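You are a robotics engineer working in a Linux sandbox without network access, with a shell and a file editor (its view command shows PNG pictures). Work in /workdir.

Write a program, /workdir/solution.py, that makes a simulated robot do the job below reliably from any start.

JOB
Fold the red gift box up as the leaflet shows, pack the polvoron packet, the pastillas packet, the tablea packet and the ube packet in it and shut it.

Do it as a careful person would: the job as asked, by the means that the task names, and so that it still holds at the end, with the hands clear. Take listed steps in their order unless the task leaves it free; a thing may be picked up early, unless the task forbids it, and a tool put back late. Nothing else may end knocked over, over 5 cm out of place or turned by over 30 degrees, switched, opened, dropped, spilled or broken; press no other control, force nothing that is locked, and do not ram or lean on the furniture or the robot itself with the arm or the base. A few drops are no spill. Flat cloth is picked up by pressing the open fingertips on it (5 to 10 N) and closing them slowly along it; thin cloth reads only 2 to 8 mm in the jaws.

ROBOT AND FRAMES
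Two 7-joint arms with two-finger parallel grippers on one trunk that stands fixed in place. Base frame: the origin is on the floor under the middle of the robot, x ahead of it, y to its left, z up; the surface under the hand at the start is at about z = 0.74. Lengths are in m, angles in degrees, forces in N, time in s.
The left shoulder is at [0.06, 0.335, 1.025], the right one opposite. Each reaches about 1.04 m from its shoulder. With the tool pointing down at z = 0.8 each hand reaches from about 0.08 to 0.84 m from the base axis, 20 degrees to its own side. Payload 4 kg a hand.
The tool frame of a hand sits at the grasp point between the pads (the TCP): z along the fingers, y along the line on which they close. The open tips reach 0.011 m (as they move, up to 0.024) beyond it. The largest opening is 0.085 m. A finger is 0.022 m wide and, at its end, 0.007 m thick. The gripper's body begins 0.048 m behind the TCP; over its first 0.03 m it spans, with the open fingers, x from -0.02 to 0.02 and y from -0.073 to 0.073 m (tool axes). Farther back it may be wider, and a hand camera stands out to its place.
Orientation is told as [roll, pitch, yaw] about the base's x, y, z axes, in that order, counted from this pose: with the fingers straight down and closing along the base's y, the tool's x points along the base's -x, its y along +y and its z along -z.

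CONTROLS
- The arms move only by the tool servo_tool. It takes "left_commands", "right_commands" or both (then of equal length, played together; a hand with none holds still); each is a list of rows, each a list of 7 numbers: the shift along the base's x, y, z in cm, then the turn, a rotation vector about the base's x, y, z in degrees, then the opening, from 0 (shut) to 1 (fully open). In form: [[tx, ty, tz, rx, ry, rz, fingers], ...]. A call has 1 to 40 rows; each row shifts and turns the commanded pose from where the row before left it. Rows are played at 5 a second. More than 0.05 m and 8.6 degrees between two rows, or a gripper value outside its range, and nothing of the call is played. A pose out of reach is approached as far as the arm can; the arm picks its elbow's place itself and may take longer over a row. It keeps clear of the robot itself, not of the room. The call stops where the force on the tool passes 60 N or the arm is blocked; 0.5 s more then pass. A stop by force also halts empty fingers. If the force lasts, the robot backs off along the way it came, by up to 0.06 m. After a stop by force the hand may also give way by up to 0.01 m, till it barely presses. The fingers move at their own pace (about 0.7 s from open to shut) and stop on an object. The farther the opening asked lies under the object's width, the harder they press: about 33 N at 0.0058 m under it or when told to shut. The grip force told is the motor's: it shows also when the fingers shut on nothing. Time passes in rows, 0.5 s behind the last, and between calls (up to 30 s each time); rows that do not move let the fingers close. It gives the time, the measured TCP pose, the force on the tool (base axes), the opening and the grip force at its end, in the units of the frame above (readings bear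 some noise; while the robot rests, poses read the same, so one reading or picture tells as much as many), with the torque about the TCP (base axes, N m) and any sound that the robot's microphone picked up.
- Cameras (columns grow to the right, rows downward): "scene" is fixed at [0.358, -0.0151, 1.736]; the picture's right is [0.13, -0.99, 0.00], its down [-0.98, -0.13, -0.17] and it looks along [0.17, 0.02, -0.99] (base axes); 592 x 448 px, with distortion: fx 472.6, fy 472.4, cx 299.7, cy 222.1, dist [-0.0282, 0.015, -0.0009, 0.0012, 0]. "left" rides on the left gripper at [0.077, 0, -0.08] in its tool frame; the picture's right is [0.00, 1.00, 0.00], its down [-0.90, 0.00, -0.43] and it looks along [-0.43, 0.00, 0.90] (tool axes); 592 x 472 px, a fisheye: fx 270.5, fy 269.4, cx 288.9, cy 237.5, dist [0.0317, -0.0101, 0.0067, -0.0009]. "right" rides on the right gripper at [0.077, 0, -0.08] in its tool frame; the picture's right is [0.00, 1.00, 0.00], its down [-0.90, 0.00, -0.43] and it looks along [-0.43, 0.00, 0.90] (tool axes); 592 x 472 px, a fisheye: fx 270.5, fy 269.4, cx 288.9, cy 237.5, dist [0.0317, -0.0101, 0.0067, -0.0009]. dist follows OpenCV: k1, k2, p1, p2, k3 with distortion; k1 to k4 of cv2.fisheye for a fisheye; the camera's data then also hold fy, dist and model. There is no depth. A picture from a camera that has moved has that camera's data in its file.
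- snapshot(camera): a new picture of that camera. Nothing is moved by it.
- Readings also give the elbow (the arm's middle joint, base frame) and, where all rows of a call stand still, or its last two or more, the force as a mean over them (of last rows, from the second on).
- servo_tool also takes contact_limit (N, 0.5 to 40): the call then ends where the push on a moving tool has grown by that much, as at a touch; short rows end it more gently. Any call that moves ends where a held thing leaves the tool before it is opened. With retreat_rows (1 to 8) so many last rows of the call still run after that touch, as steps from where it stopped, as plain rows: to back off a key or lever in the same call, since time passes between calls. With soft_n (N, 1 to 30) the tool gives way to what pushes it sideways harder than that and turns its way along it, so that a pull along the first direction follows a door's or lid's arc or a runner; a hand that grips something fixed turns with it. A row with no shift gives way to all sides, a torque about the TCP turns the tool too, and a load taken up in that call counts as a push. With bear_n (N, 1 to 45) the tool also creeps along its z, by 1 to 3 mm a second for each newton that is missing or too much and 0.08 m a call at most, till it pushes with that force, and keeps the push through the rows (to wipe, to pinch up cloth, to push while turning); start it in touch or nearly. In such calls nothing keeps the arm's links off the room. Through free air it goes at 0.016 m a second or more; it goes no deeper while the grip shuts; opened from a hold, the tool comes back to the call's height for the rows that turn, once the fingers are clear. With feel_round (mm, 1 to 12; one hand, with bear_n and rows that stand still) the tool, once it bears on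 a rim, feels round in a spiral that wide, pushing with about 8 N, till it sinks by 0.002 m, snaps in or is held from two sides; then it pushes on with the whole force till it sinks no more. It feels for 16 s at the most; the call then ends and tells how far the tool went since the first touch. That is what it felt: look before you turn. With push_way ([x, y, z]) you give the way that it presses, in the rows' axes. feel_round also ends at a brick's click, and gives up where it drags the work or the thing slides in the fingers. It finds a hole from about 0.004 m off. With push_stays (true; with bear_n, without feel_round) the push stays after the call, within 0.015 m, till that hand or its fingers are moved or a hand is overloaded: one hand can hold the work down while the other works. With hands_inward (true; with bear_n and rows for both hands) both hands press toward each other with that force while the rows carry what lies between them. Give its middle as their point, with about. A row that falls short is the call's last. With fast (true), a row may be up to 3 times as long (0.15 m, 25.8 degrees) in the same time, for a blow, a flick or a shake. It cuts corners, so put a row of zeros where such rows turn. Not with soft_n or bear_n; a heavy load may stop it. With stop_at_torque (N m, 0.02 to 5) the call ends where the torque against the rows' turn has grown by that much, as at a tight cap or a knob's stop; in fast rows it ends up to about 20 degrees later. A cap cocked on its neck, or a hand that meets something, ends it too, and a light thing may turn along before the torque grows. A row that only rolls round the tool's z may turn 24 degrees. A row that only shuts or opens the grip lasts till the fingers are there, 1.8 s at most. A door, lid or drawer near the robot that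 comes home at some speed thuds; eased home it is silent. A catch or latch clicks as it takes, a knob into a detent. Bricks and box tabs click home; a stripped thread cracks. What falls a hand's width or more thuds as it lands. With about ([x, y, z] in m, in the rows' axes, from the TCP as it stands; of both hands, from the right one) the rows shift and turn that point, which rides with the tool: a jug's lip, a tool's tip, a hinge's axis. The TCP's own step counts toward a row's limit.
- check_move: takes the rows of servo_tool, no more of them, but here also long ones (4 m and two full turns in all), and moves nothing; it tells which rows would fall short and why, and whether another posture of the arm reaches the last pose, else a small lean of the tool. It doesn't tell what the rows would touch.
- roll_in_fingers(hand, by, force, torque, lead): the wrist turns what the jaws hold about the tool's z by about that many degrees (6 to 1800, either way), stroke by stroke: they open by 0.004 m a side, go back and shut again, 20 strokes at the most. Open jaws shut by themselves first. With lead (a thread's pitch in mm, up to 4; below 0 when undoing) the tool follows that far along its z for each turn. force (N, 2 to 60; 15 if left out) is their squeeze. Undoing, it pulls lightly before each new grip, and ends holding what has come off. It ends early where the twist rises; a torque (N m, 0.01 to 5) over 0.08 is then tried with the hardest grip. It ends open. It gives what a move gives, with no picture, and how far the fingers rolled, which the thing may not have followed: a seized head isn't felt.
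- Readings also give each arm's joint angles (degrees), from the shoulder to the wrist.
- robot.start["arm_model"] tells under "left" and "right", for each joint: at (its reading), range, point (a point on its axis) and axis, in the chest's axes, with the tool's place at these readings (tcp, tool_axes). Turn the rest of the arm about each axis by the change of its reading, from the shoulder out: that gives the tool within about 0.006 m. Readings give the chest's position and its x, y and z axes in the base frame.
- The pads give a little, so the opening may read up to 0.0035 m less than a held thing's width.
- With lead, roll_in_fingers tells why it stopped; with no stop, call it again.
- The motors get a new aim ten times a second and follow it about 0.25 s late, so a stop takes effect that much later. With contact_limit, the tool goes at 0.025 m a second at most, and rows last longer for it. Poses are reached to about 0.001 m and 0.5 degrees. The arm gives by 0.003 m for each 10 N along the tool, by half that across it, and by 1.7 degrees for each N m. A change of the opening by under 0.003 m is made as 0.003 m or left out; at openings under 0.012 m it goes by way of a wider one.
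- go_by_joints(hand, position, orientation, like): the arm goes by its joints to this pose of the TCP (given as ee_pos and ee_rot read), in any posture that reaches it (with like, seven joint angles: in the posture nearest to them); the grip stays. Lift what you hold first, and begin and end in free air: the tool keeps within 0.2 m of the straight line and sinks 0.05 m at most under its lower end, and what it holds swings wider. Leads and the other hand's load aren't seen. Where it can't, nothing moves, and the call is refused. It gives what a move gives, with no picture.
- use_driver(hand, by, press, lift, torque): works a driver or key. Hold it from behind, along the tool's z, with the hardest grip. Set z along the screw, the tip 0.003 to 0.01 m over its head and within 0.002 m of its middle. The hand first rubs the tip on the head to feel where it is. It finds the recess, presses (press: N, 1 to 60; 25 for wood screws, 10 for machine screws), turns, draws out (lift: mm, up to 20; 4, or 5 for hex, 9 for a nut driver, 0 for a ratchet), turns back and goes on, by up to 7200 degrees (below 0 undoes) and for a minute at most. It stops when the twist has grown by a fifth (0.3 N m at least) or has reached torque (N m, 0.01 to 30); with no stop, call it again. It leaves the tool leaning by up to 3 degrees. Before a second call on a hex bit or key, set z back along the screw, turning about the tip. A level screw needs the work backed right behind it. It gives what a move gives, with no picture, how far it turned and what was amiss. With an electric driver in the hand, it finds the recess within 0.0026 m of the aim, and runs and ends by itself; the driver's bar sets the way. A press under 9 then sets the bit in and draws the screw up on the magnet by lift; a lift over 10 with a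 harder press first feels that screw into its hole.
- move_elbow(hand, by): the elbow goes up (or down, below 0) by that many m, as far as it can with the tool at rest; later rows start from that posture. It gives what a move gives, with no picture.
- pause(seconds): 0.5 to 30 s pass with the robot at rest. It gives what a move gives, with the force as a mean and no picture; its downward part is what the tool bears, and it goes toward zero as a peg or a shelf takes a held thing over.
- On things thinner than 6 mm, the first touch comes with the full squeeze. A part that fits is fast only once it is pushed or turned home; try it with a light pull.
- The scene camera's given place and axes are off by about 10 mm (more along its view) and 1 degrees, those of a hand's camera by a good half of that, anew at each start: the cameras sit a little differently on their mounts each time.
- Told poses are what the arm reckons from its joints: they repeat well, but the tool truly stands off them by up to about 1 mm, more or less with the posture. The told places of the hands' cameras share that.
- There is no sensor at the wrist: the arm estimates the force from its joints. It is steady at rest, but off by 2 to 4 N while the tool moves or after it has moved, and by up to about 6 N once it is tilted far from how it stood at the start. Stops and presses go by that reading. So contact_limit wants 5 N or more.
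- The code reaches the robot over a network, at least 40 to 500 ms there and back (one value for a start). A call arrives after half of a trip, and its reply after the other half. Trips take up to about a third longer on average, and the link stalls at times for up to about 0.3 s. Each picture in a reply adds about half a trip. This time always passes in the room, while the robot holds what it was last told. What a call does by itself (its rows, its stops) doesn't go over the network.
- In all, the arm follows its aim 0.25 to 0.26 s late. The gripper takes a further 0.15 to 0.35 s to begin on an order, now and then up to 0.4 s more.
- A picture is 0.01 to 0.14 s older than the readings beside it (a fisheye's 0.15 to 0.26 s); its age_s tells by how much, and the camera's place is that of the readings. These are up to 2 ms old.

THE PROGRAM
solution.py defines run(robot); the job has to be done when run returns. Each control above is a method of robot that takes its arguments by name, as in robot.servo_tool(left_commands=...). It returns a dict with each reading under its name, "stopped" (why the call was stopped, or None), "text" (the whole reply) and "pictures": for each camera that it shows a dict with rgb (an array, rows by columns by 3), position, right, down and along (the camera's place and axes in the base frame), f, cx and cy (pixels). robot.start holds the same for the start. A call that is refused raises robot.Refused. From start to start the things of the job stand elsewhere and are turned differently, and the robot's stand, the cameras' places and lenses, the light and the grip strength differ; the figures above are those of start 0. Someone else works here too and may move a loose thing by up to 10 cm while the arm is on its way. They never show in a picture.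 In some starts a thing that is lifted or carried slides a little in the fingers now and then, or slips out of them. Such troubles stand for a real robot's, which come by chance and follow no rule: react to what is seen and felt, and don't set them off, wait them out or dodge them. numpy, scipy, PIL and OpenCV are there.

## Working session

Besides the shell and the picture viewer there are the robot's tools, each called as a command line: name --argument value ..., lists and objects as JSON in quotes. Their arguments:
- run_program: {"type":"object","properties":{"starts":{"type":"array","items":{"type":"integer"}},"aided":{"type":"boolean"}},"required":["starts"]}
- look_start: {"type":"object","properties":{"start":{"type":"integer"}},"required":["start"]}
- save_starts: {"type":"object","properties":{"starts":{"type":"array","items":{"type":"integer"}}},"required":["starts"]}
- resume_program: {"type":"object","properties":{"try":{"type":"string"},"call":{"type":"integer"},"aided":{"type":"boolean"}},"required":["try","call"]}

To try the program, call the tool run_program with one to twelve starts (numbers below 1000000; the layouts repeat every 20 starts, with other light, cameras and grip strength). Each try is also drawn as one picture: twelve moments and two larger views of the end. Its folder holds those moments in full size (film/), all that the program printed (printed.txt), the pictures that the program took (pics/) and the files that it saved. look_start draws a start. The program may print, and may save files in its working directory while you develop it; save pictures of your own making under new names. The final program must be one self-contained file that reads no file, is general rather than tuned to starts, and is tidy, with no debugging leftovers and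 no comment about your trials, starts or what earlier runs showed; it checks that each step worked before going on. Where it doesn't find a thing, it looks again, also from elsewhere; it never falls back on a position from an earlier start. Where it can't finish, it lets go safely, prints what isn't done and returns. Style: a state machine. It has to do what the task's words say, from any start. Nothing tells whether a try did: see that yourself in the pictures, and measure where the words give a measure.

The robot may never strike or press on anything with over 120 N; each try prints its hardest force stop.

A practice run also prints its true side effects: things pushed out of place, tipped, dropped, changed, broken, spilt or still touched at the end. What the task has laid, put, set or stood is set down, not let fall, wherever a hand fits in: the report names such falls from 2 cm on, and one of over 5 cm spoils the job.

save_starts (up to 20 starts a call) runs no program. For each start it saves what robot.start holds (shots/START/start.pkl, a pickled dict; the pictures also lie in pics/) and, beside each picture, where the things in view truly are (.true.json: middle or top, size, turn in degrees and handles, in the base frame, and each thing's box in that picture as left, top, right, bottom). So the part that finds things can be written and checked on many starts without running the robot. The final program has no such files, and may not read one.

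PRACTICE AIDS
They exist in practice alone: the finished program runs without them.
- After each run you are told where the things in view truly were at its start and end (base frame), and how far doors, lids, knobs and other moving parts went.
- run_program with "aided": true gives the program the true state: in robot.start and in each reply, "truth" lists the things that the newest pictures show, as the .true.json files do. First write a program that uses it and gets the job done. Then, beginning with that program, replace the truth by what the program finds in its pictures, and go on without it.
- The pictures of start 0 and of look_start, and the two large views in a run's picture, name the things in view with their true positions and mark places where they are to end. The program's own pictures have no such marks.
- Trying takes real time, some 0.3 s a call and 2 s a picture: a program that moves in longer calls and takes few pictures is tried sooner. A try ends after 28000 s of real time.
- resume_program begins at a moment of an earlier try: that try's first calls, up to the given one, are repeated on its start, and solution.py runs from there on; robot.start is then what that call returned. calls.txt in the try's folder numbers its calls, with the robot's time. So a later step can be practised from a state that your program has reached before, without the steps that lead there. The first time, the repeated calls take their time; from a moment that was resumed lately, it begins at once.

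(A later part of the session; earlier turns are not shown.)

```bash
cd /workdir && cat src/1_geometry.py src/3_hands.py src/4_steps.py
```

```text
"""Fold the red gift box, pack the four packets in it and shut it.

Lengths are in mm, angles in degrees. Motions are written in the box's frame: u to its
right, v to its back (where the lid is), z up from the table. The hand on the +u side is
called "work" and the other one "hold"; mirroring the frame swaps the two.
"""
import re
from collections import Counter, namedtuple
from contextlib import suppress
from itertools import chain

import cv2
import numpy as np
from scipy import ndimage
from scipy.spatial.transform import Rotation

# ------------------------------------------------------------------------------ geometry

U, V, UP = np.eye(3)
HANDS = ("left", "right")
ROLES = ("work", "hold")
SIDE_SIGN = {"left": -1, "right": 1}
OPEN = 85
TABLE_HEIGHT = 740
CARD = 3


def sin(angle):
    return np.sin(np.radians(angle))


def cos(angle):
    return np.cos(np.radians(angle))


def unit(vector):
    return np.asarray(vector, float) / np.linalg.norm(vector)


def rot(axis, angle):
    return cv2.Rodrigues(unit(axis) * np.radians(angle))[0]


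def turn_between(start, end):
    """Rotation vector, in degrees, that takes one set of axes to another."""
    return Rotation.from_matrix(end @ start.T).as_rotvec(degrees=True)


def rectangle(u0, u1, v0, v1):
    return [(u0, v0), (u1, v0), (u1, v1), (u0, v1)]


def along_outline(corners, spacing):
    """Points round a polygon, at most `spacing` apart."""
    corners = np.array(corners, float)
    return np.vstack([np.linspace(a, b, int(np.linalg.norm(b - a) / spacing) + 1, endpoint=False)
                      for a, b in zip(corners, np.roll(corners, -1, axis=0))])


# A panel of the flat blank: the panel it hangs on, a point of its crease, the direction in
# which it leaves the crease, and its outline.
Panel = namedtuple("Panel", "parent crease outward outline")


def make_panels():
    panels = {
        "base": Panel(None, None, None, rectangle(-93.2, 93.2, -59, 59)),
        "front": Panel("base", (0, -59), (0, -1), rectangle(-90, 90, -121.3, -59)),
        "back": Panel("base", (0, 59), (0, 1), rectangle(-90, 90, 59, 121.9)),
        "lid": Panel("back", (0, 121.9), (0, 1), rectangle(-83, 83, 121.9, 236.6)),
        "tuck": Panel("lid", (0, 236.6), (0, 1), [(-79, 236.6), (79, 236.6), (79, 275), (73, 289),
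                                                  (59, 295), (-59, 295), (-73, 289), (-79, 275)]),
    }
    ear = np.array([(90, 61.5), (144.5, 61.5), (144.5, 105), (120, 119), (90, 119)])
    wing = [(81.7, 124), (90, 124), (104, 130), (119, 145), (137, 173), (137, 213), (85, 231), (81.7, 231)]
    for side, sign in SIDE_SIGN.items():
        for name, parent, crease, outline in (
                ("front ear", "front", 90, ear * (1, -1)),
                ("back ear", "back", 90, ear),
                ("wall", "base", 93.2, rectangle(93.2, 156.2, -60.5, 60.5)),
                ("rim", f"{side} wall", 156.2, rectangle(156.2, 163.1, -56.3, 56.3)),
                ("lining", f"{side} rim", 163.1, [(163.1, -56.3), (223.5, -54), (223.5, 54), (163.1, 56.3)]),
                ("wing", "lid", 81.7, wing)):
            panels[f"{side} {name}"] = Panel(parent, (sign * crease, 0), (sign, 0), np.array(outline) * (sign, 1))
    return panels


PANELS = make_panels()


def panel_frames(angles):
    """For each panel, the rotation and shift that take it from the flat blank to its place."""
    frames = {"base": (np.eye(3), UP * CARD / 2)}
    for name, panel in PANELS.items():
        if panel.parent:
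            axes, shift = frames[panel.parent]
            fold = rot((panel.outward[1], -panel.outward[0], 0), angles.get(name, 0))
            crease = np.array([*panel.crease, 0.0])
            frames[name] = axes @ fold, shift + axes @ (crease - fold @ crease)
    return frames


def box_frame(box):
    """Axes and origin of the box's frame in the robot's base frame; yaw 0 faces the robot."""
    return rot(UP, box["yaw"] - 90), np.array([box["x"], box["y"], box["z"]])


class Pose(namedtuple("Pose", "tcp axes opening")):
    """Place of the grasp point, tool axes (as columns) and opening of a hand."""

    def opened(self, opening):
        return self._replace(opening=opening)

    def shifted(self, *by):
        return self._replace(tcp=self.tcp + by)

    def backed(self, by):
        return self._replace(tcp=self.tcp - self.axes[:, 2] * by)

    def turned(self, point, axis, angle):
        turn = rot(axis, angle)
        return Pose(turn @ (self.tcp - point) + point, turn @ self.axes, self.opening)

    def mirrored(self):
        flip = np.diag([-1.0, 1, 1])
        return Pose(flip @ self.tcp, flip @ self.axes @ np.diag([1.0, -1, 1]), self.opening)


def upright(yaw=0, lean=0, towards=U):
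    """Axes of a hand that points down, its camera in front at yaw 0, and then leans over."""
    down = np.array([[0, -1, 0], [-1, 0, 0], [0, 0, -1.0]])
    return rot(np.cross(UP, towards), lean) @ rot(UP, yaw) @ down


def standing(direction, camera):
    """Axes of a hand that stands in `direction` from its tips, its camera towards `camera`."""
    z = -unit(direction)
    x = unit(camera - z * (z @ camera))
    return np.array([x, np.cross(z, x), z]).T


def tip_length(opening):
    """How far the fingertips reach beyond the grasp point: they swing on an arc."""
    return np.sqrt(57.5 ** 2 - (37 - (OPEN - opening) / 2) ** 2) - 33


def tips_at(point, axes, opening=0, offset=(0, 0, 0), foremost=None):
    """Pose that has the middle of the fingertips, moved by `offset` in tool axes, at a point.

    With `foremost`, the tips' leading corner in that direction comes level with the point.
    """
    point = np.array(point, float) - axes @ offset
    if foremost is not None:
        x, y, _ = np.abs(axes.T @ foremost)
        point -= foremost * (11 * x + (opening / 2 + 7) * y)
    return Pose(point - axes[:, 2] * tip_length(opening), axes, opening)


def finger_at(point, axes, opening, which, depth=3.5):
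    """Pose that has the tip of the finger lying in the direction `which` at a point."""
    return tips_at(point, axes, opening, (0, (opening / 2 + depth) * np.sign(axes[:, 1] @ which), 0))


# -------------------------------------------------------------------------------- motion

TOOL_AT_ZERO = np.diag([-1.0, 1, -1])
ARM_POSTURE = [-30, 35, -55, 85, 10, 70, 90]
MAX_ROWS = 40


class Setback(Exception):
    """A step did not go as planned; the hands must be freed and the work looked at again."""


class Hands:
    """Moves the two hands by poses in the box's frame, which `side` = -1 mirrors."""

    def __init__(self, robot):
        self.robot = robot
        self.reading = robot.start
        self.aims = {hand: self.measured(hand) for hand in HANDS}
        self.side, self.axes, self.origin = 1, np.eye(3), np.zeros(3)
        self.clicks = 0

    def face(self, box, side):
        axes, self.origin = box_frame(box)
        self.side, self.axes = side, axes @ np.diag([side, 1.0, 1])

    def hand(self, role):
        return "right" if (role == "work") == (self.side > 0) else "left"

    def to_base(self, pose):
        return Pose(self.origin + self.axes @ pose.tcp, self.axes @ pose.axes * (1, self.side, 1), pose.opening)

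    def to_box(self, pose):
        return Pose((pose.tcp - self.origin) @ self.axes, self.axes.T @ pose.axes * (1, self.side, 1), pose.opening)

    def measured(self, hand):
        turn = Rotation.from_euler("xyz", self.reading[f"{hand}_ee_rot"], degrees=True).as_matrix()
        return Pose(1000 * np.array(self.reading[f"{hand}_ee_pos"]), turn @ TOOL_AT_ZERO,
                    1000 * self.reading[f"{hand}_grip_width"])

    def aim(self, role):
        return self.to_box(self.aims[self.hand(role)])

    def force(self, role):
        return np.array(self.reading[f"{self.hand(role)}_wrist_force"]) @ self.axes

    def width(self, role):
        return self.measured(self.hand(role)).opening

    def settle(self, *hands):
        """Count further moves from where the hands really are."""
        for hand in hands:
            self.aims[hand] = self.measured(hand).opened(self.aims[hand].opening)

    def track(self, hand, way, step, turn):
        """The poses of a way, with more between them so that no stride is too long."""
        last, poses = self.aims[hand], []
        for pose in map(self.to_base, way):
            shift, swing = pose.tcp - last.tcp, turn_between(last.axes, pose.axes)
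            count = int(max(np.linalg.norm(shift) / step, np.linalg.norm(swing) / turn)) + 1
            for share in np.arange(1, count + 1) / count:
                poses.append(Pose(last.tcp + share * shift,
                                  Rotation.from_rotvec(share * swing, degrees=True).as_matrix() @ last.axes,
                                  last.opening + share * (pose.opening - last.opening)))
            last = pose
        return poses

    def tracks(self, hold, work, step, turn):
        tracks = {self.hand(role): self.track(self.hand(role), way, step, turn)
                  for role, way in (("hold", hold), ("work", work)) if way}
        length = max(map(len, tracks.values()))
        return {hand: track + track[-1:] * (length - len(track)) for hand, track in tracks.items()}

    @staticmethod
    def rows(start, poses):
        return [[*map(float, (pose.tcp - last.tcp) / 10), *map(float, turn_between(last.axes, pose.axes)),
                 float(np.clip(pose.opening / OPEN, 0, 1))] for last, pose in zip([start, *poses], poses)]

    def go(self, hold=None, work=None, step=35, turn=7.5, touch=None, free=False):
        """Move through the poses given for each role.

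        With `touch` (N) the move ends at a contact, and the result tells if there was one.
        `free` says that it ends in free air, where a drift of the aims can be taken out.
        """
        tracks = self.tracks(hold, work, step, turn)
        limit = {"contact_limit": touch} if touch else {}
        while any(tracks.values()):
            commands = {f"{hand}_commands": self.rows(self.aims[hand], track[:MAX_ROWS])
                        for hand, track in tracks.items()}
            self.reading = self.robot.servo_tool(**commands, **limit)
            for hand, track in tracks.items():
                self.aims[hand] = track[:MAX_ROWS][-1]
            text, stopped = self.reading["text"], self.reading["stopped"]
            self.clicks += text.count("click")
            played = MAX_ROWS
            if stopped or "short by" in text:
                self.settle(*tracks)
                if not stopped:
                    raise Setback("a pose was out of reach")
                if "left the tool" not in text:
                    if touch:
                        return True
                    raise Setback(stopped)
                played = int(re.search(r"stopped in row (\d+)", text)[1]) - 1
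            tracks = {hand: track[played:] for hand, track in tracks.items()}
        if free:
            self.settle(*tracks)
        return False

    def wrist_flipped(self, role):
        return self.reading[f"{self.hand(role)}_joint angles"][5] < 0

    def unwind(self, role, pose):
        """Rise to the height of a pose and go there by the joints, into the arm's usual posture."""
        rise = max(0, pose.tcp[2] - self.aim(role).tcp[2])
        with suppress(Setback):
            self.go(**{role: [self.aim(role).shifted(0, 0, rise)]})
        hand, pose = self.hand(role), self.to_base(pose)
        angles = Rotation.from_matrix(pose.axes @ TOOL_AT_ZERO).as_euler("xyz", degrees=True)
        self.reading = self.robot.go_by_joints(hand=hand, position=(pose.tcp / 1000).tolist(),
                                               orientation=angles.tolist(), like=ARM_POSTURE)
        self.settle(hand)

    def expect_grip(self, role, least, most, what):
        if not least <= self.width(role) <= most:
            raise Setback(f"{what} is not in the fingers")

    def press(self, role, pose, force, sideways=(0, 0), give=0.38):
        """Bear down with a force on something that a pose just touches (`give`: mm per N)."""
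        self.go(**{role: [pose.shifted(0, 0, 40)]}, free=True)
        self.go(**{role: [pose.shifted(0, 0, 6)]}, step=15)
        unloaded = self.force(role)
        self.go(**{role: [pose.shifted(0, 0, -0.6 * give * force)]}, step=5)
        for _ in range(2):
            missing = (*sideways, force) - (self.force(role) - unloaded)
            self.go(**{role: [self.aim(role).shifted(*(-missing * (0.45, 0.45, give)))]}, step=4)
        if (self.force(role) - unloaded)[2] < force / 2:
            raise Setback("there was nothing to press on")


class Rehearsal(Hands):
    """Goes through steps without moving, to ask the robot whether their poses are in reach."""

    def __init__(self, hands):
        self.__dict__.update(hands.__dict__)
        self.aims = dict(hands.aims)
        self.way = [dict(hands.aims)]

    def go(self, hold=None, work=None, **_):
        tracks = self.tracks(hold, work, 60, 15)
        for poses in zip(*tracks.values()):
            self.aims.update(zip(tracks, poses))
            self.way.append(dict(self.aims))
        return False

    def expect_grip(self, role, least, most, what):
        pass

    def press(self, role, pose, force, sideways=(0, 0), give=0.38):
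        self.go(**{role: [pose]})

    def in_reach(self):
        strides = [max(max(np.linalg.norm(b[hand].tcp - a[hand].tcp) / 4,
                           np.linalg.norm(turn_between(a[hand].axes, b[hand].axes))) for hand in HANDS)
                   for a, b in zip(self.way, self.way[1:])]
        covered = np.cumsum(strides)
        picks = np.unique(np.searchsorted(covered, np.linspace(0, covered[-1], MAX_ROWS)))
        commands = {f"{hand}_commands": self.rows(self.way[0][hand], [self.way[i + 1][hand] for i in picks])
                    for hand in HANDS}
        return "fall short" not in self.robot.check_move(**commands)["text"]


# --------------------------------------------------------------------------------- steps
# A crease keeps a good half of the angle that it has been bent by, so every panel is bent
# well past the angle at which it is to stay. Steps begin and end with the hands near PARK.

PARK = tips_at((200, 0, 170), upright(-90, 40), OPEN)
FRONT_CREASE = np.array([0, -59, CARD / 2])


def on_panel(angles, name, u, v, above=0):
    """Place of the blank's point (u, v) and axes of its panel, with the creases at `angles`."""
    axes, shift = panel_frames(angles)[name]
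    return shift + axes @ (u, v, above), axes


def under_front(angle, radius):
    """Shut fingertips on the outer face of the front wall, `radius` from its crease."""
    point = on_panel({"front": angle}, "front", 25, -59 - radius, -CARD / 2)[0]
    return tips_at(point, upright(0, np.interp(angle, (44, 100), (0, 28)), (0.3, -1, 0)), 0, (-11, 0, 0))


BASE_FROM_BEHIND = tips_at((10, 10, CARD), upright(0, 28, V), OPEN, foremost=-UP)


def reach_for_front(hands):
    hands.go(hold=[BASE_FROM_BEHIND.shifted(-20, 0, 80)], work=[under_front(0, 71).shifted(0, 0, 80)], free=True)


def fold_front(hands):
    """Hold the base down, peel the front edge up with a fingertip and push the wall over."""
    hands.press("hold", BASE_FROM_BEHIND, 32, sideways=(0, 4))
    hands.go(work=[under_front(0, 71).shifted(0, 0, 10)], free=True)
    hands.go(work=[under_front(0, 69).shifted(0, 0, -0.5)], step=5)
    hands.go(work=[under_front(0, 53).shifted(0, 0, -0.5)], step=3)
    hands.go(work=[under_front(angle, 53) for angle in range(3, 25, 3)], step=3)
    hands.go(work=[under_front(24, 72), under_front(0, 72)], step=8)
    hands.go(work=[under_front(0, 56)], step=4)
    hands.go(work=[under_front(angle, np.interp(angle, (4, 44), (55, 48)))
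                   for angle in (*range(4, 45, 4), *range(50, 137, 6))])
    hands.go(work=[under_front(angle, 50) for angle in range(124, 50, -12)]
             + [under_front(50, 56), under_front(50, 56).shifted(0, -10, 70)])
    hands.go(hold=[BASE_FROM_BEHIND.shifted(0, 0, 15), BASE_FROM_BEHIND.shifted(-30, 0, 110)])


def front_grip(angle, lean):
    """Pinch on the front wall, left of its thumb notch."""
    return tips_at((-32, -59, 28), upright(90, lean, -U)).turned(FRONT_CREASE, U, 90 - angle)


def above_front(angle, lean):
    return front_grip(angle, lean).shifted(0, (angle - 90) / 2, 55).opened(50)


def take_front(hands, angle, lean):
    grip = front_grip(angle, lean)
    hands.go(hold=[above_front(angle, lean).shifted(-20, 0, 30), above_front(angle, lean)], free=True)
    hands.go(hold=[grip.opened(50)], step=12)
    hands.go(hold=[grip.opened(10), grip, grip, grip])
    hands.expect_grip("hold", 1.5, 7, "the front wall")


def leave_front(hands, angle, lean):
    grip = front_grip(angle, lean).opened(50)
    hands.go(hold=[grip, grip, grip, above_front(angle, lean), above_front(angle, lean).shifted(-20, 0, 30)])


def slide_box(hands, box, goal):
    """Take the box by its front wall and slide it to another place on the table."""
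    take_front(hands, box["front"], 0)
    hands.face(goal, hands.side)
    hands.go(hold=[front_grip(box["front"], 0)], step=10, turn=3)
    leave_front(hands, box["front"], 0)


def rolled(pose, share):
    """A pose that rides with the blank while its work side is tipped up."""
    return pose.turned(np.array([-120, 0, 0]), V, -14 * share).shifted(0, 0, 5 * share)


def back_ear_grip(wall, ear=None):
    """Pinch on the back ear; bending the ear keeps the hand clear of the table and the lid."""
    ear = np.interp(wall, (15, 60, 110, 165), (36, 15, -5, -42)) if ear is None else ear
    point, axes = on_panel({"back": wall, "right back ear": ear}, "right back ear", 108, 96)
    return tips_at(point, standing(axes @ (cos(25), sin(25), 0), axes[:, 1]))


BASE_OVER_FRONT = tips_at((-10, -25, CARD), upright(0, 25, -V), OPEN, foremost=-UP)


def fold_back(hands, box):
    """Tip the blank to get hold of a back ear, then hold the base down and swing the wall over."""
    front = box["front"] - 4
    grip, ear = front_grip(front, 0), rolled(back_ear_grip(0, 18), 1)
    take_front(hands, box["front"], 0)
    hands.go(hold=[rolled(grip, share) for share in (0, 0.3, 0.6, 1)])
    hands.go(work=[ear.backed(70).shifted(0, 0, 30).opened(55), ear.backed(60).opened(55)], free=True)
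    hands.go(work=[ear.opened(55)], step=15)
    hands.go(work=[ear.opened(10), ear, ear, ear])
    hands.expect_grip("work", 1.5, 7, "the back ear")
    shares = (0.75, 0.5, 0.25, 0)
    hands.go(hold=[rolled(grip, share) for share in shares],
             work=[rolled(back_ear_grip(14 * (1 - share), 36 - 18 * share), share) for share in shares])
    leave_front(hands, front, 0)
    hands.go(hold=[BASE_OVER_FRONT.shifted(0, -15, 100), BASE_OVER_FRONT.shifted(0, 0, 65)])
    hands.press("hold", BASE_OVER_FRONT, 32)
    hands.go(work=[back_ear_grip(angle) for angle in range(20, 141, 5)])
    for top in (144, 148, 152):
        hands.go(work=[back_ear_grip(top)])
        if np.linalg.norm(hands.force("work")) > 20:
            break
    hands.go(work=[back_ear_grip(angle) for angle in np.linspace(top - 7, 86, 9)])
    ear = back_ear_grip(86).opened(50)
    hands.go(work=[ear, ear, ear, ear.backed(70)])
    hands.go(hold=[BASE_OVER_FRONT.shifted(0, 0, 15), BASE_OVER_FRONT.shifted(0, -15, 100)])


def behind_ear(wall, wall_angle, angle, gap=0):
    """Shut fingertips on the outer face of an ear."""
    name = f"right {wall} ear"
    point, axes = on_panel({wall: wall_angle, name: angle}, name, 130, 79 if wall == "back" else -89, -CARD / 2 - gap)
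    angles, u, v = {"back": ((20, 90, 170), (0.7, 0.4, 0.2), (0.05, -0.1, -0.35)),
                    "front": ((0, 90, 170), (0.25, 0.3, 0.25), (-0.2, 0, 0.2))}[wall]
    direction = (np.interp(angle, angles, u), np.interp(angle, angles, v), 1)
    return tips_at(point, standing(direction, -V), foremost=axes[:, 2])


def fold_ear(hands, wall, wall_angle):
    """Push an ear in as far as it goes, so that it stays about square to its wall."""
    first = -18 if wall == "back" else -5
    start = behind_ear(wall, wall_angle, first, 12)
    near = start.shifted(60, 0, 25) if wall == "back" else start.shifted(20, -10, 60)
    hands.go(work=[near.shifted(30, 0, 60), near], free=True)
    hands.go(work=[start], step=25)
    hands.go(work=[behind_ear(wall, wall_angle, angle) for angle in np.linspace(first, 166, 18)])
    end = behind_ear(wall, wall_angle, 75, 5)
    hands.go(work=[behind_ear(wall, wall_angle, angle) for angle in np.linspace(154, 75, 7)] + [end, end.backed(70)])


def hold_front_upright(hands, box):
    take_front(hands, box["front"], 18)
    hands.go(hold=[front_grip(angle, 18) for angle in np.linspace(box["front"], 90, 5)])


def fold_ears(hands, box, walls=("back", "front")):
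    hold_front_upright(hands, box)
    for wall in walls:
        fold_ear(hands, wall, box["back"] if wall == "back" else 90)
    hands.go(hold=[front_grip(angle, 18) for angle in np.linspace(90, box["front"], 5)])
    leave_front(hands, box["front"], 18)


def ears_grip(share, u=-90):
    """Pinch on the tips of both ears; lowering it (share 1) draws the back wall upright."""
    return tips_at((u, 16 - 12 * share, 31 - 20 * share), upright(180, 34 - 18 * share, -V))


def take_ears(hands, box):
    """Hold the front and back walls upright by their ears on the hold side."""
    hands.face(box, -hands.side)
    hold_front_upright(hands, box)
    wide, grip = ears_grip(0, -94).mirrored().opened(40), ears_grip(0, -91).mirrored()
    hands.go(work=[wide.shifted(20, 0, 90), wide.shifted(0, 0, 60)], step=25, free=True)
    hands.go(work=[wide], step=20)
    hands.go(work=[grip.opened(12), grip, grip, grip])
    hands.expect_grip("work", 1.5, 9, "the pair of ears")
    hands.go(work=[ears_grip(share).mirrored() for share in (0.25, 0.5, 0.75, 1)], step=4)
    low = ears_grip(1).shifted(0, 0, -2)
    hands.go(work=[low.mirrored().shifted(0, 0, -11)] * 2 + [low.mirrored()], step=3)
    leave_front(hands, 90, 18)
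    hands.face(box, -hands.side)
    return low


WALL_GRIP = tips_at((-89.8, -12, 40), upright(0, 8, -V), 10).opened(0)


def take_wall(hands):
    """Pinch the finished side wall on the hold side."""
    hands.go(hold=[WALL_GRIP.shifted(-30, -15, 100).opened(40), WALL_GRIP.backed(50).opened(40)], free=True)
    hands.go(hold=[WALL_GRIP.opened(40)], step=15)
    hands.go(hold=[WALL_GRIP.opened(14), WALL_GRIP, WALL_GRIP, WALL_GRIP])
    hands.expect_grip("hold", 6, 15, "the side wall")
    return WALL_GRIP


def let_go(hands, grip):
    grip = grip.opened(40)
    hands.go(hold=[grip, grip, grip, grip.shifted(0, -5, 40), grip.shifted(-20, -15, 90)])


def inner_finger(u, z, opening, lean):
    return finger_at((u, 0, z), upright(0, lean), opening, -U)


# u, z, opening and lean that lift the side flap, curl it over the ears and take it astride.
SIDE_UP = [(186, 55, 0, 42), (160, 84, 35, 35), (128, 100, 65, 28), (92, 104, 75, 22)]
SIDE_OVER = [(66, 96, 75, 15), (54, 75, 72, 12), (49, 58, 55, 8)]
SIDE_DOWN = [(53, 42, 42, 3), (61, 24, 31, 0), (62, 7, 30, 0)]


def fold_side(hands, grip):
    """Roll a side flap over the ears, squeeze it and press its tabs into the base's slots."""
    def tipped(angle):
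        return grip.turned(np.array([-93, 0, 0]), V, -angle).shifted(0, 0, angle / 3)

    hands.go(hold=[tipped(angle) for angle in (3, 6, 9, 11)])
    hands.go(work=[inner_finger(245, 110, 0, 42)], free=True)
    hands.go(work=[inner_finger(240, 36, 0, 42), inner_finger(203, 27, 0, 42)], step=12)
    hands.go(hold=[tipped(angle) for angle in (9, 6, 3, 0)])
    for keys, step in ((SIDE_UP, 8), (SIDE_OVER, 6), (SIDE_DOWN, 5)):
        hands.go(work=[inner_finger(*key) for key in keys], step=step)
    for opening in (24, 20, 16, 12, 8):
        hands.go(work=[inner_finger(91.5 - opening, 7 + (24 - opening) / 5, opening, 0)] * 3)
    squeeze = inner_finger(81.3, 10, 10, 0)
    hands.go(work=[squeeze.opened(0)] * 3)
    rim = tips_at((89, 0, 66), upright())
    hands.go(work=[squeeze.opened(36)] * 3 + [tips_at((90, 0, 85), upright(), 36)] + [rim.shifted(0, 0, 24)] * 3,
             free=True)
    hands.go(work=[rim.shifted(0, 0, 6)])
    hands.go(work=[rim.shifted(0, 0, -9)], step=3)
    hands.go(work=[rim.shifted(0, 0, 10), rim.shifted(10, -10, 60)])
    let_go(hands, grip)


def tuck_grip(box, angle):
    point, axes = on_panel({**box, "tuck": angle}, "tuck", 54, 264)
    return tips_at(point, standing(axes @ (cos(28), sin(28), 0), axes[:, 1]))


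def crease_tuck(hands, box):
    """Pinch the tuck flap from the side and bend it forward."""
    grip = tuck_grip(box, box["tuck"])
    hands.go(work=[grip.backed(100).opened(45), grip.backed(60).opened(45)], free=True)
    hands.go(work=[grip.opened(45)], step=20)
    hands.go(work=[grip.opened(10), grip, grip, grip])
    hands.expect_grip("work", 1.5, 7, "the tuck flap")
    hands.go(work=[tuck_grip(box, angle) for angle in (*np.linspace(box["tuck"], 119, 18), *np.linspace(112, 60, 8))])
    grip = tuck_grip(box, 60).opened(40)
    hands.go(work=[grip, grip, grip, grip.backed(70)])


def at_wing(box, u, above, opening, swing):
    point, axes = on_panel(box, "lid", u, 160, above)
    direction = axes @ (cos(swing) * cos(15), sin(15), -sin(swing) * cos(15))
    return finger_at(point, standing(direction, axes[:, 1]), opening, axes[:, 2])


# u, height over the lid, opening and swing of the finger that sweeps a wing onto the lid.
WING_SWEEP = [(116, -20, 32, 22), (114, -4, 32, 22), (111, 14, 32, 20), (101, 27, 32, 15), (85, 33, 32, 8),
              (68, 33, 32, 2), (54, 32, 32, 0), (48, 22, 21, 0), (47, 10, 8, 0)]


def crease_wing(hands, box):
    """Sweep a wing in and squeeze it flat on the lid; it springs back to a right angle."""
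    start = at_wing(box, 150, -22, 32, 22)
    hands.go(work=[start.shifted(60, 0, 40), start], free=True)
    hands.go(work=[at_wing(box, *key) for key in WING_SWEEP + WING_SWEEP[-1:] * 3], step=6)
    back_out = [WING_SWEEP[i] for i in (7, 6, 6, 5, 4)] + [(150, 33, 32, 8)]
    hands.go(work=[at_wing(box, *key) for key in back_out], step=10)


RIM_PRESS = tips_at((-88, 0, 66), upright(90, 88, -U), 60, foremost=-UP)
LID_U = -20
LID_SKIN = CARD / 2 + 2


def behind_lid(lid, down, lean, opening):
    """The rear fingertip on the lid, `down` from the tuck flap's crease."""
    point = on_panel({"back": 90, "lid": lid}, "lid", LID_U, 236.6 - down, -CARD / 2)[0]
    return finger_at(point, upright(-90, lean, V), opening, V, depth=0)


def astride(lid, tuck, down, out):
    """One fingertip on the lid and one on the tuck flap, so far from the crease between them."""
    angles = {"back": 90, "lid": lid, "tuck": tuck}
    rear = on_panel(angles, "lid", LID_U, 236.6 - down, -CARD / 2)[0]
    front = on_panel(angles, "tuck", LID_U, 236.6 + out, -CARD / 2)[0]
    span = front - rear
    return tips_at((rear + front) / 2, upright(-90, np.degrees(np.arctan2(span[2], -span[1])), V),
                   np.linalg.norm(span))


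TUCK_IN = [(42, 59, 20, 40), (46, 70, 24, 40), (50, 82, 28, 40), (53, 94, 33, 39), (56, 104, 38, 38),
           (58, 112, 42, 37), (62, 114, 44, 35), (66, 113, 46, 32), (70, 110, 48, 29), (74, 106, 50, 25),
           (78, 101, 50, 20)]


def shut_lid(hands, box):
    """Bring the lid down while the front finger steers the tuck flap in behind the front wall."""
    hands.go(hold=[RIM_PRESS.backed(60).shifted(0, 0, 55)])
    hands.press("hold", RIM_PRESS, 20, give=0.6)
    first = box["back"] + box["lid"] - 90
    start = behind_lid(first, np.interp(first, (-19, 0), (14, 20)), 10, OPEN).shifted(0, 12, 0)
    hands.go(work=[start.shifted(150, -20, 100), start.shifted(0, 0, 80)], free=True)
    hands.go(work=[start], step=15)
    hands.go(work=[behind_lid(lid, np.interp(lid, (-19, 0), (15, 20)), np.interp(lid, (-19, 20), (10, 15)), OPEN)
                   for lid in np.linspace(first, 40, 7)] + [behind_lid(40, 20, 15, 56)] * 2, step=10)
    hands.go(work=[astride(*key) for key in TUCK_IN for _ in range(2)], step=5)
    hands.go(work=[behind_lid(79, 50, -5, 60)] + [behind_lid(lid, 50, 0, 80) for lid in (80, 85, 90, 95)], step=4)
    hands.go(work=[behind_lid(95, 50, 0, 80).shifted(0, 0, up) for up in (12, 80)], step=10)
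    hands.go(hold=[RIM_PRESS.shifted(0, 0, 15), RIM_PRESS.backed(50).shifted(0, 0, 50)])
```

```bash
cd /workdir && cat src/6_job.py src/5_packets.py; cat dev/mk.py dev/wrap.py dev/sum.sh
```

```text
# ------------------------------------------------------------------------- state machine

HIGH = tips_at((220, -20, 300), upright(-90, 30), OPEN)
SURVEY = [PARK,
          tips_at((170, 60, 180), upright(-35), OPEN),
          tips_at((170, 40, 210), upright(-90), OPEN),
          tips_at((170, -10, 170), upright(-170, 15), OPEN)]
OTHER_LOOKOUTS = [tips_at((230, 40, 260), upright(-90, 25), OPEN), tips_at((190, -60, 240), upright(-60, 20), OPEN)]
PACKET_LOOKOUTS = [tips_at((260, -10, 220), upright(-90), OPEN), tips_at((300, -70, 200), upright(-40), OPEN),
                   tips_at((90, -40, 200), upright(-90, 15), OPEN), tips_at((250, 30, 300), upright(-130), OPEN)]
LEVEL_WITH_LID = tips_at((190, 0, 55), upright(-90, 70), OPEN)
CLEAR_OF_LID = 235
MAX_TRIES = 4


class Stuck(Exception):
    """The job cannot be finished."""


def square(box):
    """A frame at the box's place that faces the robot however the box is turned."""
    return {**box, "yaw": 0}


class Job:
    """Each state judges the last look, does one thing if it must, and names the next state."""

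    def __init__(self, robot):
        self.robot = robot
        self.hands = Hands(robot)
        self.box = {**dict.fromkeys([*PANELS, *MOUNT], 0), "x": 450, "y": 0, "z": TABLE_HEIGHT, "yaw": 0}
        self.clearance = None
        self.tries = Counter()
        self.latched, self.packed, self.views = [], [], []
        self.state = "survey"

    def run(self):
        while self.state != "done":
            try:
                self.state = getattr(self, self.state)()
            except Setback as setback:
                print(f"{self.state}: {setback}")
                self.recover()

    def attempt(self, what):
        self.tries[what] += 1
        if self.tries[what] > MAX_TRIES:
            raise Stuck(f"could not {what}")

    # ---- looking

    def view(self, hand):
        return View(hand, self.robot.snapshot(camera=hand)["pictures"][hand])

    def views_from(self, pose):
        self.go_to(pose)
        return [self.view(hand) for hand in HANDS]

    def go_to(self, pose):
        """Take the hands to a lookout, one on each side of the box."""
        hands = self.hands
        hands.face(square(self.box), 1)
        self.unwind([role for role in ROLES if hands.wrist_flipped(role)])
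        with suppress(Setback):
            hands.go(hold=[pose.mirrored()] * 3, work=[pose] * 3, free=True)

    def unwind(self, roles):
        for role in roles:
            self.hands.unwind(role, HIGH if role == "work" else HIGH.mirrored())

    def loose_creases(self):
        creases = ["lid", "tuck", "left wing", "right wing"]
        if not self.latched:
            creases = ["front", "back"] + creases
        for side in HANDS:
            if side not in self.latched:
                creases += [f"{side} {part}" for part in ("wall", "lining", "front ear", "back ear")]
        return creases

    def look(self, *also, **expected):
        """Measure the box's place and creases, from other lookouts too if the fit is poor."""
        guess = {**self.box, **expected}
        views = [view for lookout in also for view in self.views_from(lookout)]
        for lookout in (PARK, *OTHER_LOOKOUTS):
            views += self.views_from(lookout)
            fit, wrong = fit_box(views, guess, self.loose_creases())
            if wrong < 0.12:
                self.box, self.views = fit, views
                return
        raise Stuck("the box is not to be made out")

    def locate(self, name):
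        """Find a packet in the last look, or else from other lookouts."""
        for views in chain([self.views], map(self.views_from, PACKET_LOOKOUTS)):
            packet = find_packet(views, self.box, name)
            if packet:
                return packet
        raise Stuck(f"the {name} packet is not to be found")

    def recover(self):
        self.let_go()
        self.look()

    def let_go(self):
        """Loosen both hands and draw them back."""
        hands = self.hands
        hands.settle(*HANDS)
        for role in ROLES:
            loose = hands.aim(role).opened(min(OPEN, hands.width(role) + 25))
            try:
                hands.go(**{role: [loose] * 4 + [loose.backed(30).shifted(0, 0, 10), loose.backed(70).shifted(0, 0, 50)]},
                         step=12, free=True)
            except Setback:
                hands.settle(*HANDS)

    # ---- making room to reach

    def reaches(self, steps, box, side):
        for step in steps:
            rehearsal = Rehearsal(self.hands)
            rehearsal.face(box, side)
            step(rehearsal, box)
            if not rehearsal.in_reach():
                return False
        return True

    def arrange(self, steps, wishes):
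        """Find a place (x, y, yaw) and a side from which the steps are in reach; slide the box there."""
        options = [(free_place(self.clearance, self.box, {"x": x, "y": y, "yaw": yaw}), side)
                   for x, y, yaw, side in wishes]
        goal, side = next((option for option in options if self.reaches(steps, *option)), options[0])
        near = np.hypot(goal["x"] - self.box["x"], goal["y"] - self.box["y"]) < 25 and abs(goal["yaw"] - self.box["yaw"]) < 4
        if not (near and self.reaches(steps, self.box, side)):
            self.slide(goal)
        self.hands.face(self.box, side)

    def slide(self, goal):
        def step(hands, box):
            slide_box(hands, box, goal)

        step(self.hands_for([step]), self.box)
        self.box = goal
        self.look()

    def hands_for(self, steps):
        """The hands, in the roles in which they reach these steps where the box is."""
        sides = (1, -1) if self.box["y"] < 0 else (-1, 1)
        self.hands.face(self.box, next((side for side in sides if self.reaches(steps, self.box, side)), sides[0]))
        return self.hands

    # ---- states

    def survey(self):
        """Find the flat blank, and from several views of it how the cameras really sit."""
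        self.attempt("find the flat box")
        self.hands.face(square(self.box), 1)
        self.unwind(ROLES)
        found = find_blank(self.views_from(OTHER_LOOKOUTS[1 - self.tries["find the flat box"] % 2]), self.box)
        if found is None:
            return "survey"
        self.box = found
        views = [view for pose in SURVEY[::-1] for view in self.views_from(pose)]
        silhouettes = [view.box for view in views]
        fit = search(box_shape, silhouettes, found, {"x": 16, "y": 16, "yaw": 6})
        for _ in range(2):
            fit = refine(box_shape, silhouettes, fit, {"x": 30, "y": 30, "z": 0.5, "yaw": 10, **MOUNT})[0]
        if max(mismatch(box_shape, [silhouette], fit) for silhouette in silhouettes) > 0.08:
            return "survey"
        self.box, self.clearance = fit, map_clearance(views, fit)
        return "front"

    def front(self):
        if self.box["front"] > 52:
            return "back"
        self.attempt("fold the front wall")
        hands = self.hands_for([lambda hands, box: (reach_for_front(hands), fold_front(hands))])
        reach_for_front(hands)
        seen = fit_box([self.view(hand) for hand in HANDS], self.box, [])[0]
        if np.hypot(seen["x"] - self.box["x"], seen["y"] - self.box["y"]) > 5 or abs(seen["yaw"] - self.box["yaw"]) > 2:
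            self.box = seen
            raise Setback("the box has been moved")
        fold_front(hands)
        self.look(front=66)
        return "front"

    def back(self):
        if self.box["back"] > 55:
            return "ears"
        self.attempt("fold the back wall")
        first = 1 if self.box["y"] < 0 else -1
        self.arrange([fold_back], [(450, y * side, yaw * side, side) for side in (first, -first)
                                   for y, yaw in ((-30, 0), (-90, 0), (-30, -10), (-30, 12))])
        fold_back(self.hands, self.box)
        self.look(back=77, lid=-19)
        return "back"

    def ears(self):
        out = {side: [wall for wall in ("back", "front") if self.box[f"{side} {wall} ear"] < 60] for side in HANDS}
        sides = sorted((side for side in HANDS if out[side]), key=lambda side: SIDE_SIGN[side] * self.box["y"])
        if not sides:
            return "sides"
        side = sides[0]
        self.attempt(f"fold the {side} ears")
        self.arrange([fold_ears], [(x, 0, 0, SIDE_SIGN[side]) for x in (490, 515, 540)])
        fold_ears(self.hands, self.box, out[side])
        self.look(**{f"{side} {wall} ear": 82 for wall in out[side]})
        return "ears"

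    def sides(self):
        sides = sorted((side for side in HANDS if side not in self.latched), key=lambda side: SIDE_SIGN[side] * self.box["y"])
        if not sides:
            return "pack"
        side = sides[0]
        self.attempt(f"lock the {side} side")

        def step(hands, box):
            fold_side(hands, take_wall(hands) if self.latched else take_ears(hands, box))

        self.arrange([step], [(x, 0, 0, SIDE_SIGN[side]) for x in (490, 515, 540)])
        step(self.hands, self.box)
        locked = {"front": 90, "back": 90, **{f"{side} {part}": 90 for part in ("wall", "rim", "lining", "front ear", "back ear")}}
        self.look(**locked)
        if self.box[f"{side} wall"] > 80:
            self.box.update(locked)
            self.latched.append(side)
        return "sides"

    def pack(self):
        name = next((name for name in PACKETS if name not in self.packed), None)
        if name is None:
            return "flaps"
        hands, box, packet = self.hands, self.box, self.locate(name)
        u, v, _ = place_in(box, packet)
        if abs(u) < 80 and abs(v) < 55:
            self.packed.append(name)
            return "pack"
        self.attempt(f"pack the {name} packet")
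        side = 1 if u > 0 else -1
        if v > 20 and abs(u) < CLEAR_OF_LID:
            self.slide({**box, "y": box["y"] + side * (CLEAR_OF_LID + 15 - abs(u))})
            return "pack"

        def rehearse(lean):
            def step(hands, box):
                grip = packet_grip(hands, box, packet, lean)
                hover(hands, grip)
                pick_up(hands, packet, grip)
                stow(hands, name, packet, grip, lean)
            return self.reaches([step], box, side)

        self.go_to(PARK)
        lean = next(filter(rehearse, (0, -20, 12)), 0)
        hands.face(box, side)
        hover(hands, packet_grip(hands, box, packet, lean).shifted(0, -70 * (1 - self.tries[f"pack the {name} packet"] % 2), 0))
        packet = find_packet([self.view(hands.hand("work"))], box, name)
        if packet is None or np.linalg.norm(place_in(box, packet)[:2] - (u, v)) > 25:
            raise Setback(f"the {name} packet is not where it was")
        grip = packet_grip(hands, box, packet, lean)
        pick_up(hands, packet, grip)
        stow(hands, name, packet, grip, lean)
        self.look()
        return "pack"

    def flaps(self):
        sides = [side for side in HANDS[::-1] if self.box[f"{side} wing"] < 72]
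        tuck = self.box["tuck"] < 40
        if not sides and not tuck:
            return "shut"
        side = sides[0] if sides else "right"
        self.attempt(f"crease the flaps from the {side}")

        def step(hands, box):
            grip = take_wall(hands)
            if tuck:
                crease_tuck(hands, box)
            if sides:
                crease_wing(hands, box)
            let_go(hands, grip)

        self.arrange([step], [(x, 0, 0, SIDE_SIGN[side]) for x in (475, 455, 495)])
        step(self.hands, self.box)
        self.look(**{"tuck": 59, f"{side} wing": 90})
        return "flaps"

    def shut(self):
        if self.box["lid"] > 85:
            return "done"
        self.attempt("shut the lid")
        self.arrange([shut_lid], [(475, 0, 0, 1), (440, 0, 0, 1), (440, 0, 0, -1)])
        shut_lid(self.hands, self.box)
        self.go_to(PARK)
        self.look(LEVEL_WITH_LID, lid=91, tuck=89)
        return "shut"


def run(robot):
    job = Job(robot)
    try:
        job.run()
    except (Stuck, robot.Refused) as trouble:
        job.let_go()
        print(f"Not finished: {trouble}; stopped at the step '{job.state}'.")
    else:
        print("The box is folded, packed and shut.")
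# The packets go in side by side. The gripper's knuckles keep it away from the walls, so the
# first two are let down in the middle, lying across, and are then pushed to the back; the
# other two go lengthwise in front of them. Each has its u, the hand's yaw and its last v.
BERTHS = {"polvoron": (-35, -90, 34), "pastillas": (35, -90, 36), "tablea": (-27, 0, -15), "ube": (27, 0, -16)}
GRIP_HEIGHT = 9


def place_in(box, packet):
    axes, origin = box_frame(box)
    return (box_frame(packet)[1] - origin) @ axes


def holding(packet, place, yaw, lean):
    """Pinch across a packet whose underside has its middle at a place."""
    axes = upright(yaw, lean, rot(UP, yaw) @ V)
    return tips_at(place + UP * GRIP_HEIGHT, axes, packet["size"][1]).opened(0)


def packet_grip(hands, box, packet, lean):
    """Pinch on a packet where it lies, with the camera on the side towards the box."""
    turn = (packet["yaw"] - box["yaw"] + 90) % 180 - 90
    return holding(packet, place_in(box, packet) * (hands.side, 1, 1), hands.side * turn - 90, lean)


def hover(hands, grip):
    """Go round the lid to a place from which the camera sees what a pinch is to take."""
    above = grip.shifted(0, 0, 90).opened(OPEN)
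    beside = above.shifted(0, min(0, -above.tcp[1]), 30)
    hands.go(work=[beside, above, above, above], free=True)


def pick_up(hands, packet, grip):
    width = packet["size"][1]
    hands.go(work=[grip.shifted(0, 0, 35).opened(width + 24)], free=True)
    if hands.go(work=[grip.opened(width + 24)], touch=8):
        raise Setback("a finger came down on something")
    hands.go(work=[grip.opened(width + 8), grip, grip, grip])
    hands.expect_grip("work", width - 5, width + 3, "the packet")


def stow(hands, name, packet, grip, lean):
    """Carry a packet round the lid and over the side wall, and set it down on the floor."""
    u, yaw, v = BERTHS[name]
    u, width = u * hands.side, packet["size"][1]
    first_v = 0 if v > 0 else v - 4

    def at(*place):
        return holding(packet, np.array(place, float), yaw, lean)

    outside = grip.tcp[0]
    way = [grip.shifted(0, 0, 75)]
    if outside > 170:
        way = [grip.shifted(0, 0, 32), grip.shifted(0, -10 - grip.tcp[1], 32), at(170, -10, 32), at(145, -10, 75)]
    hands.go(work=way + [at(u, first_v, 75)], step=25, free=True)
    hands.expect_grip("work", width - 5, width + 3, "the packet")
    stopped = hands.go(work=[at(u, first_v, CARD + 3), at(u, min(v, 0), CARD + 2), at(u, min(v, 0), CARD - 1)], touch=8)
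    height = hands.aim("work").tcp[2] - at(0, 0, CARD).tcp[2]
    if stopped and height > 35:
        hands.go(work=[at(u, first_v, 75), *way[::-1], grip], step=25)
        raise Setback("the way into the box is blocked")
    loose = hands.aim("work").opened(width + 7)
    hands.go(work=[loose] * 4 + [loose.shifted(0, 0, 30)], step=15)
    if v > 0 and height < 8:
        push_back(hands, u, -width / 2, v - width / 2)
    hands.go(work=[hands.aim("work").shifted(0, 0, 90)])


def push_back(hands, u, start, end):
    """Push a packet whose front face is at v = `start` along the floor with the fingers' sides."""
    def behind(v, z):
        return tips_at((u, v - 11, z), upright(), 20)

    hands.go(work=[behind(start - 4, 60), behind(start - 4, 32)], free=True)
    if hands.go(work=[behind(start - 4, CARD + 6)], touch=8):
        raise Setback("a finger came down on something")
    hands.go(work=[behind(end, CARD + 6), behind(end, CARD + 6), behind(end - 5, CARD + 6)], step=6)


import sys, glob, pickle, zlib, base64, py_compile, os
os.chdir('/workdir')
src = ''.join(open(f).read() for f in sorted(glob.glob('src/[1-9]_*.py')))
a = [x for x in sys.argv[1:] if '=' not in x]; o = dict(x.split('=') for x in sys.argv[1:] if '=' in x)
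if a[:1] != ['final']:
    st, n = None, 0
    if a:
        n = int(a[1]); st = base64.b64encode(zlib.compress(pickle.load(open(glob.glob('runs/%s_*/state.pkl' % a[0])[0], 'rb'))[n]))
    src += '\nSTATE = %r\nCALL = %d\nSTOP = %r\nGOTO = %r\n' % (st, n, o.get('stop'), o.get('state')) + open('dev/wrap.py').read()
    if 'extra' in o: src += open(o['extra']).read()
open('solution.py', 'w').write(src); py_compile.compile('solution.py', doraise=True)

# ======================= development only
import pickle, sys, traceback, time
_log = open('log.txt', 'w')
def L(*a): print(*a, file=_log, flush=True)
def _short(n): return {'front': 'F', 'back': 'B', 'lid': 'Lid', 'tuck': 'T'}.get(n) or n[0].upper() + {'wall': 'W', 'rim': 'R', 'lining': 'I', 'wing': 'Wg', 'front ear': 'FE', 'back ear': 'BE'}[n.split(' ', 1)[1]]
def _name(t):
    n = t['name'][13:]
    for a, b in (('front wall', 'front'), ('back wall', 'back'), ('tuck flap', 'tuck'), ('outer wall', 'wall'), ('wall top', 'rim'), ('inner wall', 'lining'), ('lid wing', 'wing')): n = n.replace(a, b)
    return n
class Spy:
    def __init__(s, robot): s.r = robot; s.n = CALL; s.start = robot.start; s.Refused = robot.Refused; s.T = {}; s.ang = {}; s.job = None; s.pics = []; s.saved = {}
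    def __getattr__(s, k):
        f = getattr(s.r, k)
        def call(**kw):
            try: r = f(**kw)
            except s.Refused as e: s.n += 1; L(s.n, 'REFUSED', k, e); raise
            s.n += 1
            for t in r.get('truth') or []: s.T[t['name']] = t
            fr = [f for f in traceback.extract_stack()[:-1] if f.name not in ('go', 'run', '<genexpr>', '<lambda>', '<listcomp>', 'call', 'step')][-1]
            if k == 'check_move': L(s.n, 'check', r['text'][:110])
            elif k == 'snapshot':
                p = r['pictures'][kw['camera']]; s.pics.append((s.n, kw['camera'], {**p, 'rgb': cv2.imencode('.png', p['rgb'])[1]}, dict(s.T)))
            else:
                note = ' // '.join(l for l in r['text'].split('\n') if not l.startswith(('time_s', 'left_', 'right_', 'chest', 'left joints allow', 'right joints allow')))
                H = s.job.hands; info = ''
                for h in HANDS:
                    if h + '_commands' in kw or kw.get('hand') == h:
                        info += ' %s(%.0f %.0f %.0f) F(%.0f %.0f %.0f) w%.0f' % (h[0].upper(), *((np.array(r[h + '_ee_pos']) * 1000 - H.origin) @ H.axes), *(np.array(r[h + '_wrist_force']) @ H.axes), r[h + '_grip_width'] * 1000) + ' j%s' % ','.join('%.0f' % a for a in r[h + '_joint angles'][3:])
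                ch = []
                for t in r.get('truth') or []:
                    if 'now' in t and t['name'].startswith('red'):
                        n = _short(_name(t))
                        if abs(t['now'] - s.ang.get(n, 0)) > 1.4: ch.append('%s %.0f' % (n, t['now'])); s.ang[n] = t['now']
                    if t['name'].endswith('packet'):
                        d = (np.array(t['centre']) * 1000 - H.origin) @ H.axes; n = t['name'][:3]; c = np.array([*t['centre'], t['yaw'] / 1000, t['tilt'] / 1000]) * 1000
                        if n in s.ang and np.abs(c - s.ang[n]).max() > 1.5 or n not in s.ang:
                            if n in s.ang: ch.append('%s(%.0f %.0f %.0f y%.0f t%.0f)' % (n, *d, t['yaw'], t['tilt']))
                            s.ang[n] = c
                    if t['name'] == 'red gift box':
                        d = (np.array(t['centre']) * 1000 - H.origin) @ H.axes
                        dy = (t['yaw'] - np.degrees(np.arctan2(H.axes[1, 1], H.axes[0, 1])) + 180) % 180 - 90; dy = (dy + 180) % 180 - 90
                        info += ' box(%.0f %.0f %.0f)%s' % (d[0], d[1], (t['yaw'] + 90 - np.degrees(np.arctan2(H.axes[1, 1], H.axes[0, 1])) + 90) % 180 - 90, ' tilt%s' % t['tilt'] if t['tilt'] else '')
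                L(s.n, '%s:%d' % (fr.name, fr.lineno), info, ' '.join(sorted(ch)), note[:200])
            return r
        return call
def _report(job, tag):
    s = job.robot; b = job.box; t = s.T.get('red gift box'); o = ''
    if t: o = 'err(%.1f %.1f %.1f)' % (b['x'] - t['centre'][0] * 1000, b['y'] - t['centre'][1] * 1000, (b['yaw'] - 90 - t['yaw'] + 90) % 180 - 90)
    A = {_name(t): t['now'] for t in s.T.values() if 'now' in t and t['name'].startswith('red')}
    L('==', s.n, tag, '(%.0f %.0f %.1f)' % (b['x'], b['y'], b['yaw']), o, ' '.join('%s %.0f%s' % (_short(n), b[n], '/%.0f' % A[n] if n in A else '') for n in PANELS if n != 'base' and (abs(b[n]) > 4 or abs(A.get(n, 0)) > 4) and not (b[n] == 90 and abs(A.get(n, 90) - 90) < 6)))
_fit_box = fit_box
def fit_box(*a):
    r = _fit_box(*a); L('fit wrong %.3f' % r[1]); return r
_find_packet = find_packet
def find_packet(views, box, name):
    f = _find_packet(views, box, name); t = SPY.T.get(name + ' packet')
    L('find', name, f and '(%.0f %.0f %.0f) uv(%.0f %.0f) %s' % (f['x'], f['y'], f['yaw'], *place_in(box, f)[:2], f['size']), 'err(%.1f %.1f %.0f)' % (f['x'] - t['centre'][0] * 1000, f['y'] - t['centre'][1] * 1000, (f['yaw'] - t['yaw']) % 180 - 90) if f and t else '')
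    return f
def _wrap_state(name):
    f = getattr(Job, name)
    def g(job):
        s = job.robot; keep = {k: v for k, v in job.__dict__.items() if k not in ('robot', 'hands', 'views')}
        s.saved[s.n] = pickle.dumps((keep, {k: {h: tuple(p) for h, p in v.items()} if k == 'aims' else v for k, v in job.hands.__dict__.items() if k not in ('robot', 'reading')}))
        _report(job, name)
        if name == STOP: raise Stuck('dev stop')
        try: return f(job)
        except Setback as e: L('== SETBACK', e); raise
    setattr(Job, name, g)
for _n in ('survey', 'front', 'back', 'ears', 'sides', 'pack', 'flaps', 'shut'): _wrap_state(_n)
_init = Job.__init__
def _new_init(job, robot):
    _init(job, robot); robot.job = job
    if STATE:
        import zlib, base64
        a, b = pickle.loads(zlib.decompress(base64.b64decode(STATE))); job.__dict__.update(a); b['aims'] = {h: Pose(*p) for h, p in b['aims'].items()}; job.hands.__dict__.update(b)
        job.state = GOTO or job.state
Job.__init__ = _new_init
_run = run
def run(robot):
    global SPY
    s = SPY = Spy(robot)
    try: _run(s)
    finally:
        _report(s.job, 'end'); L('mount', np.round([s.job.box[k] for k in MOUNT], 2), 'z %.1f' % s.job.box['z'])
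        pickle.dump(s.saved, open('state.pkl', 'wb')); pickle.dump(s.pics, open('pics.pkl', 'wb'))
#!/bin/bash
# usage: sum.sh RUNNUMBER...
for r in "$@"; do for d in /workdir/runs/${r}_*; do echo "#### $d"; grep -E '^==|REFUSED|short by|stopped in|^mount' $d/log.txt | grep -v 'left the tool' | grep -v 'as much as was' | uniq | cut -c1-${W:-170}; done; done
```

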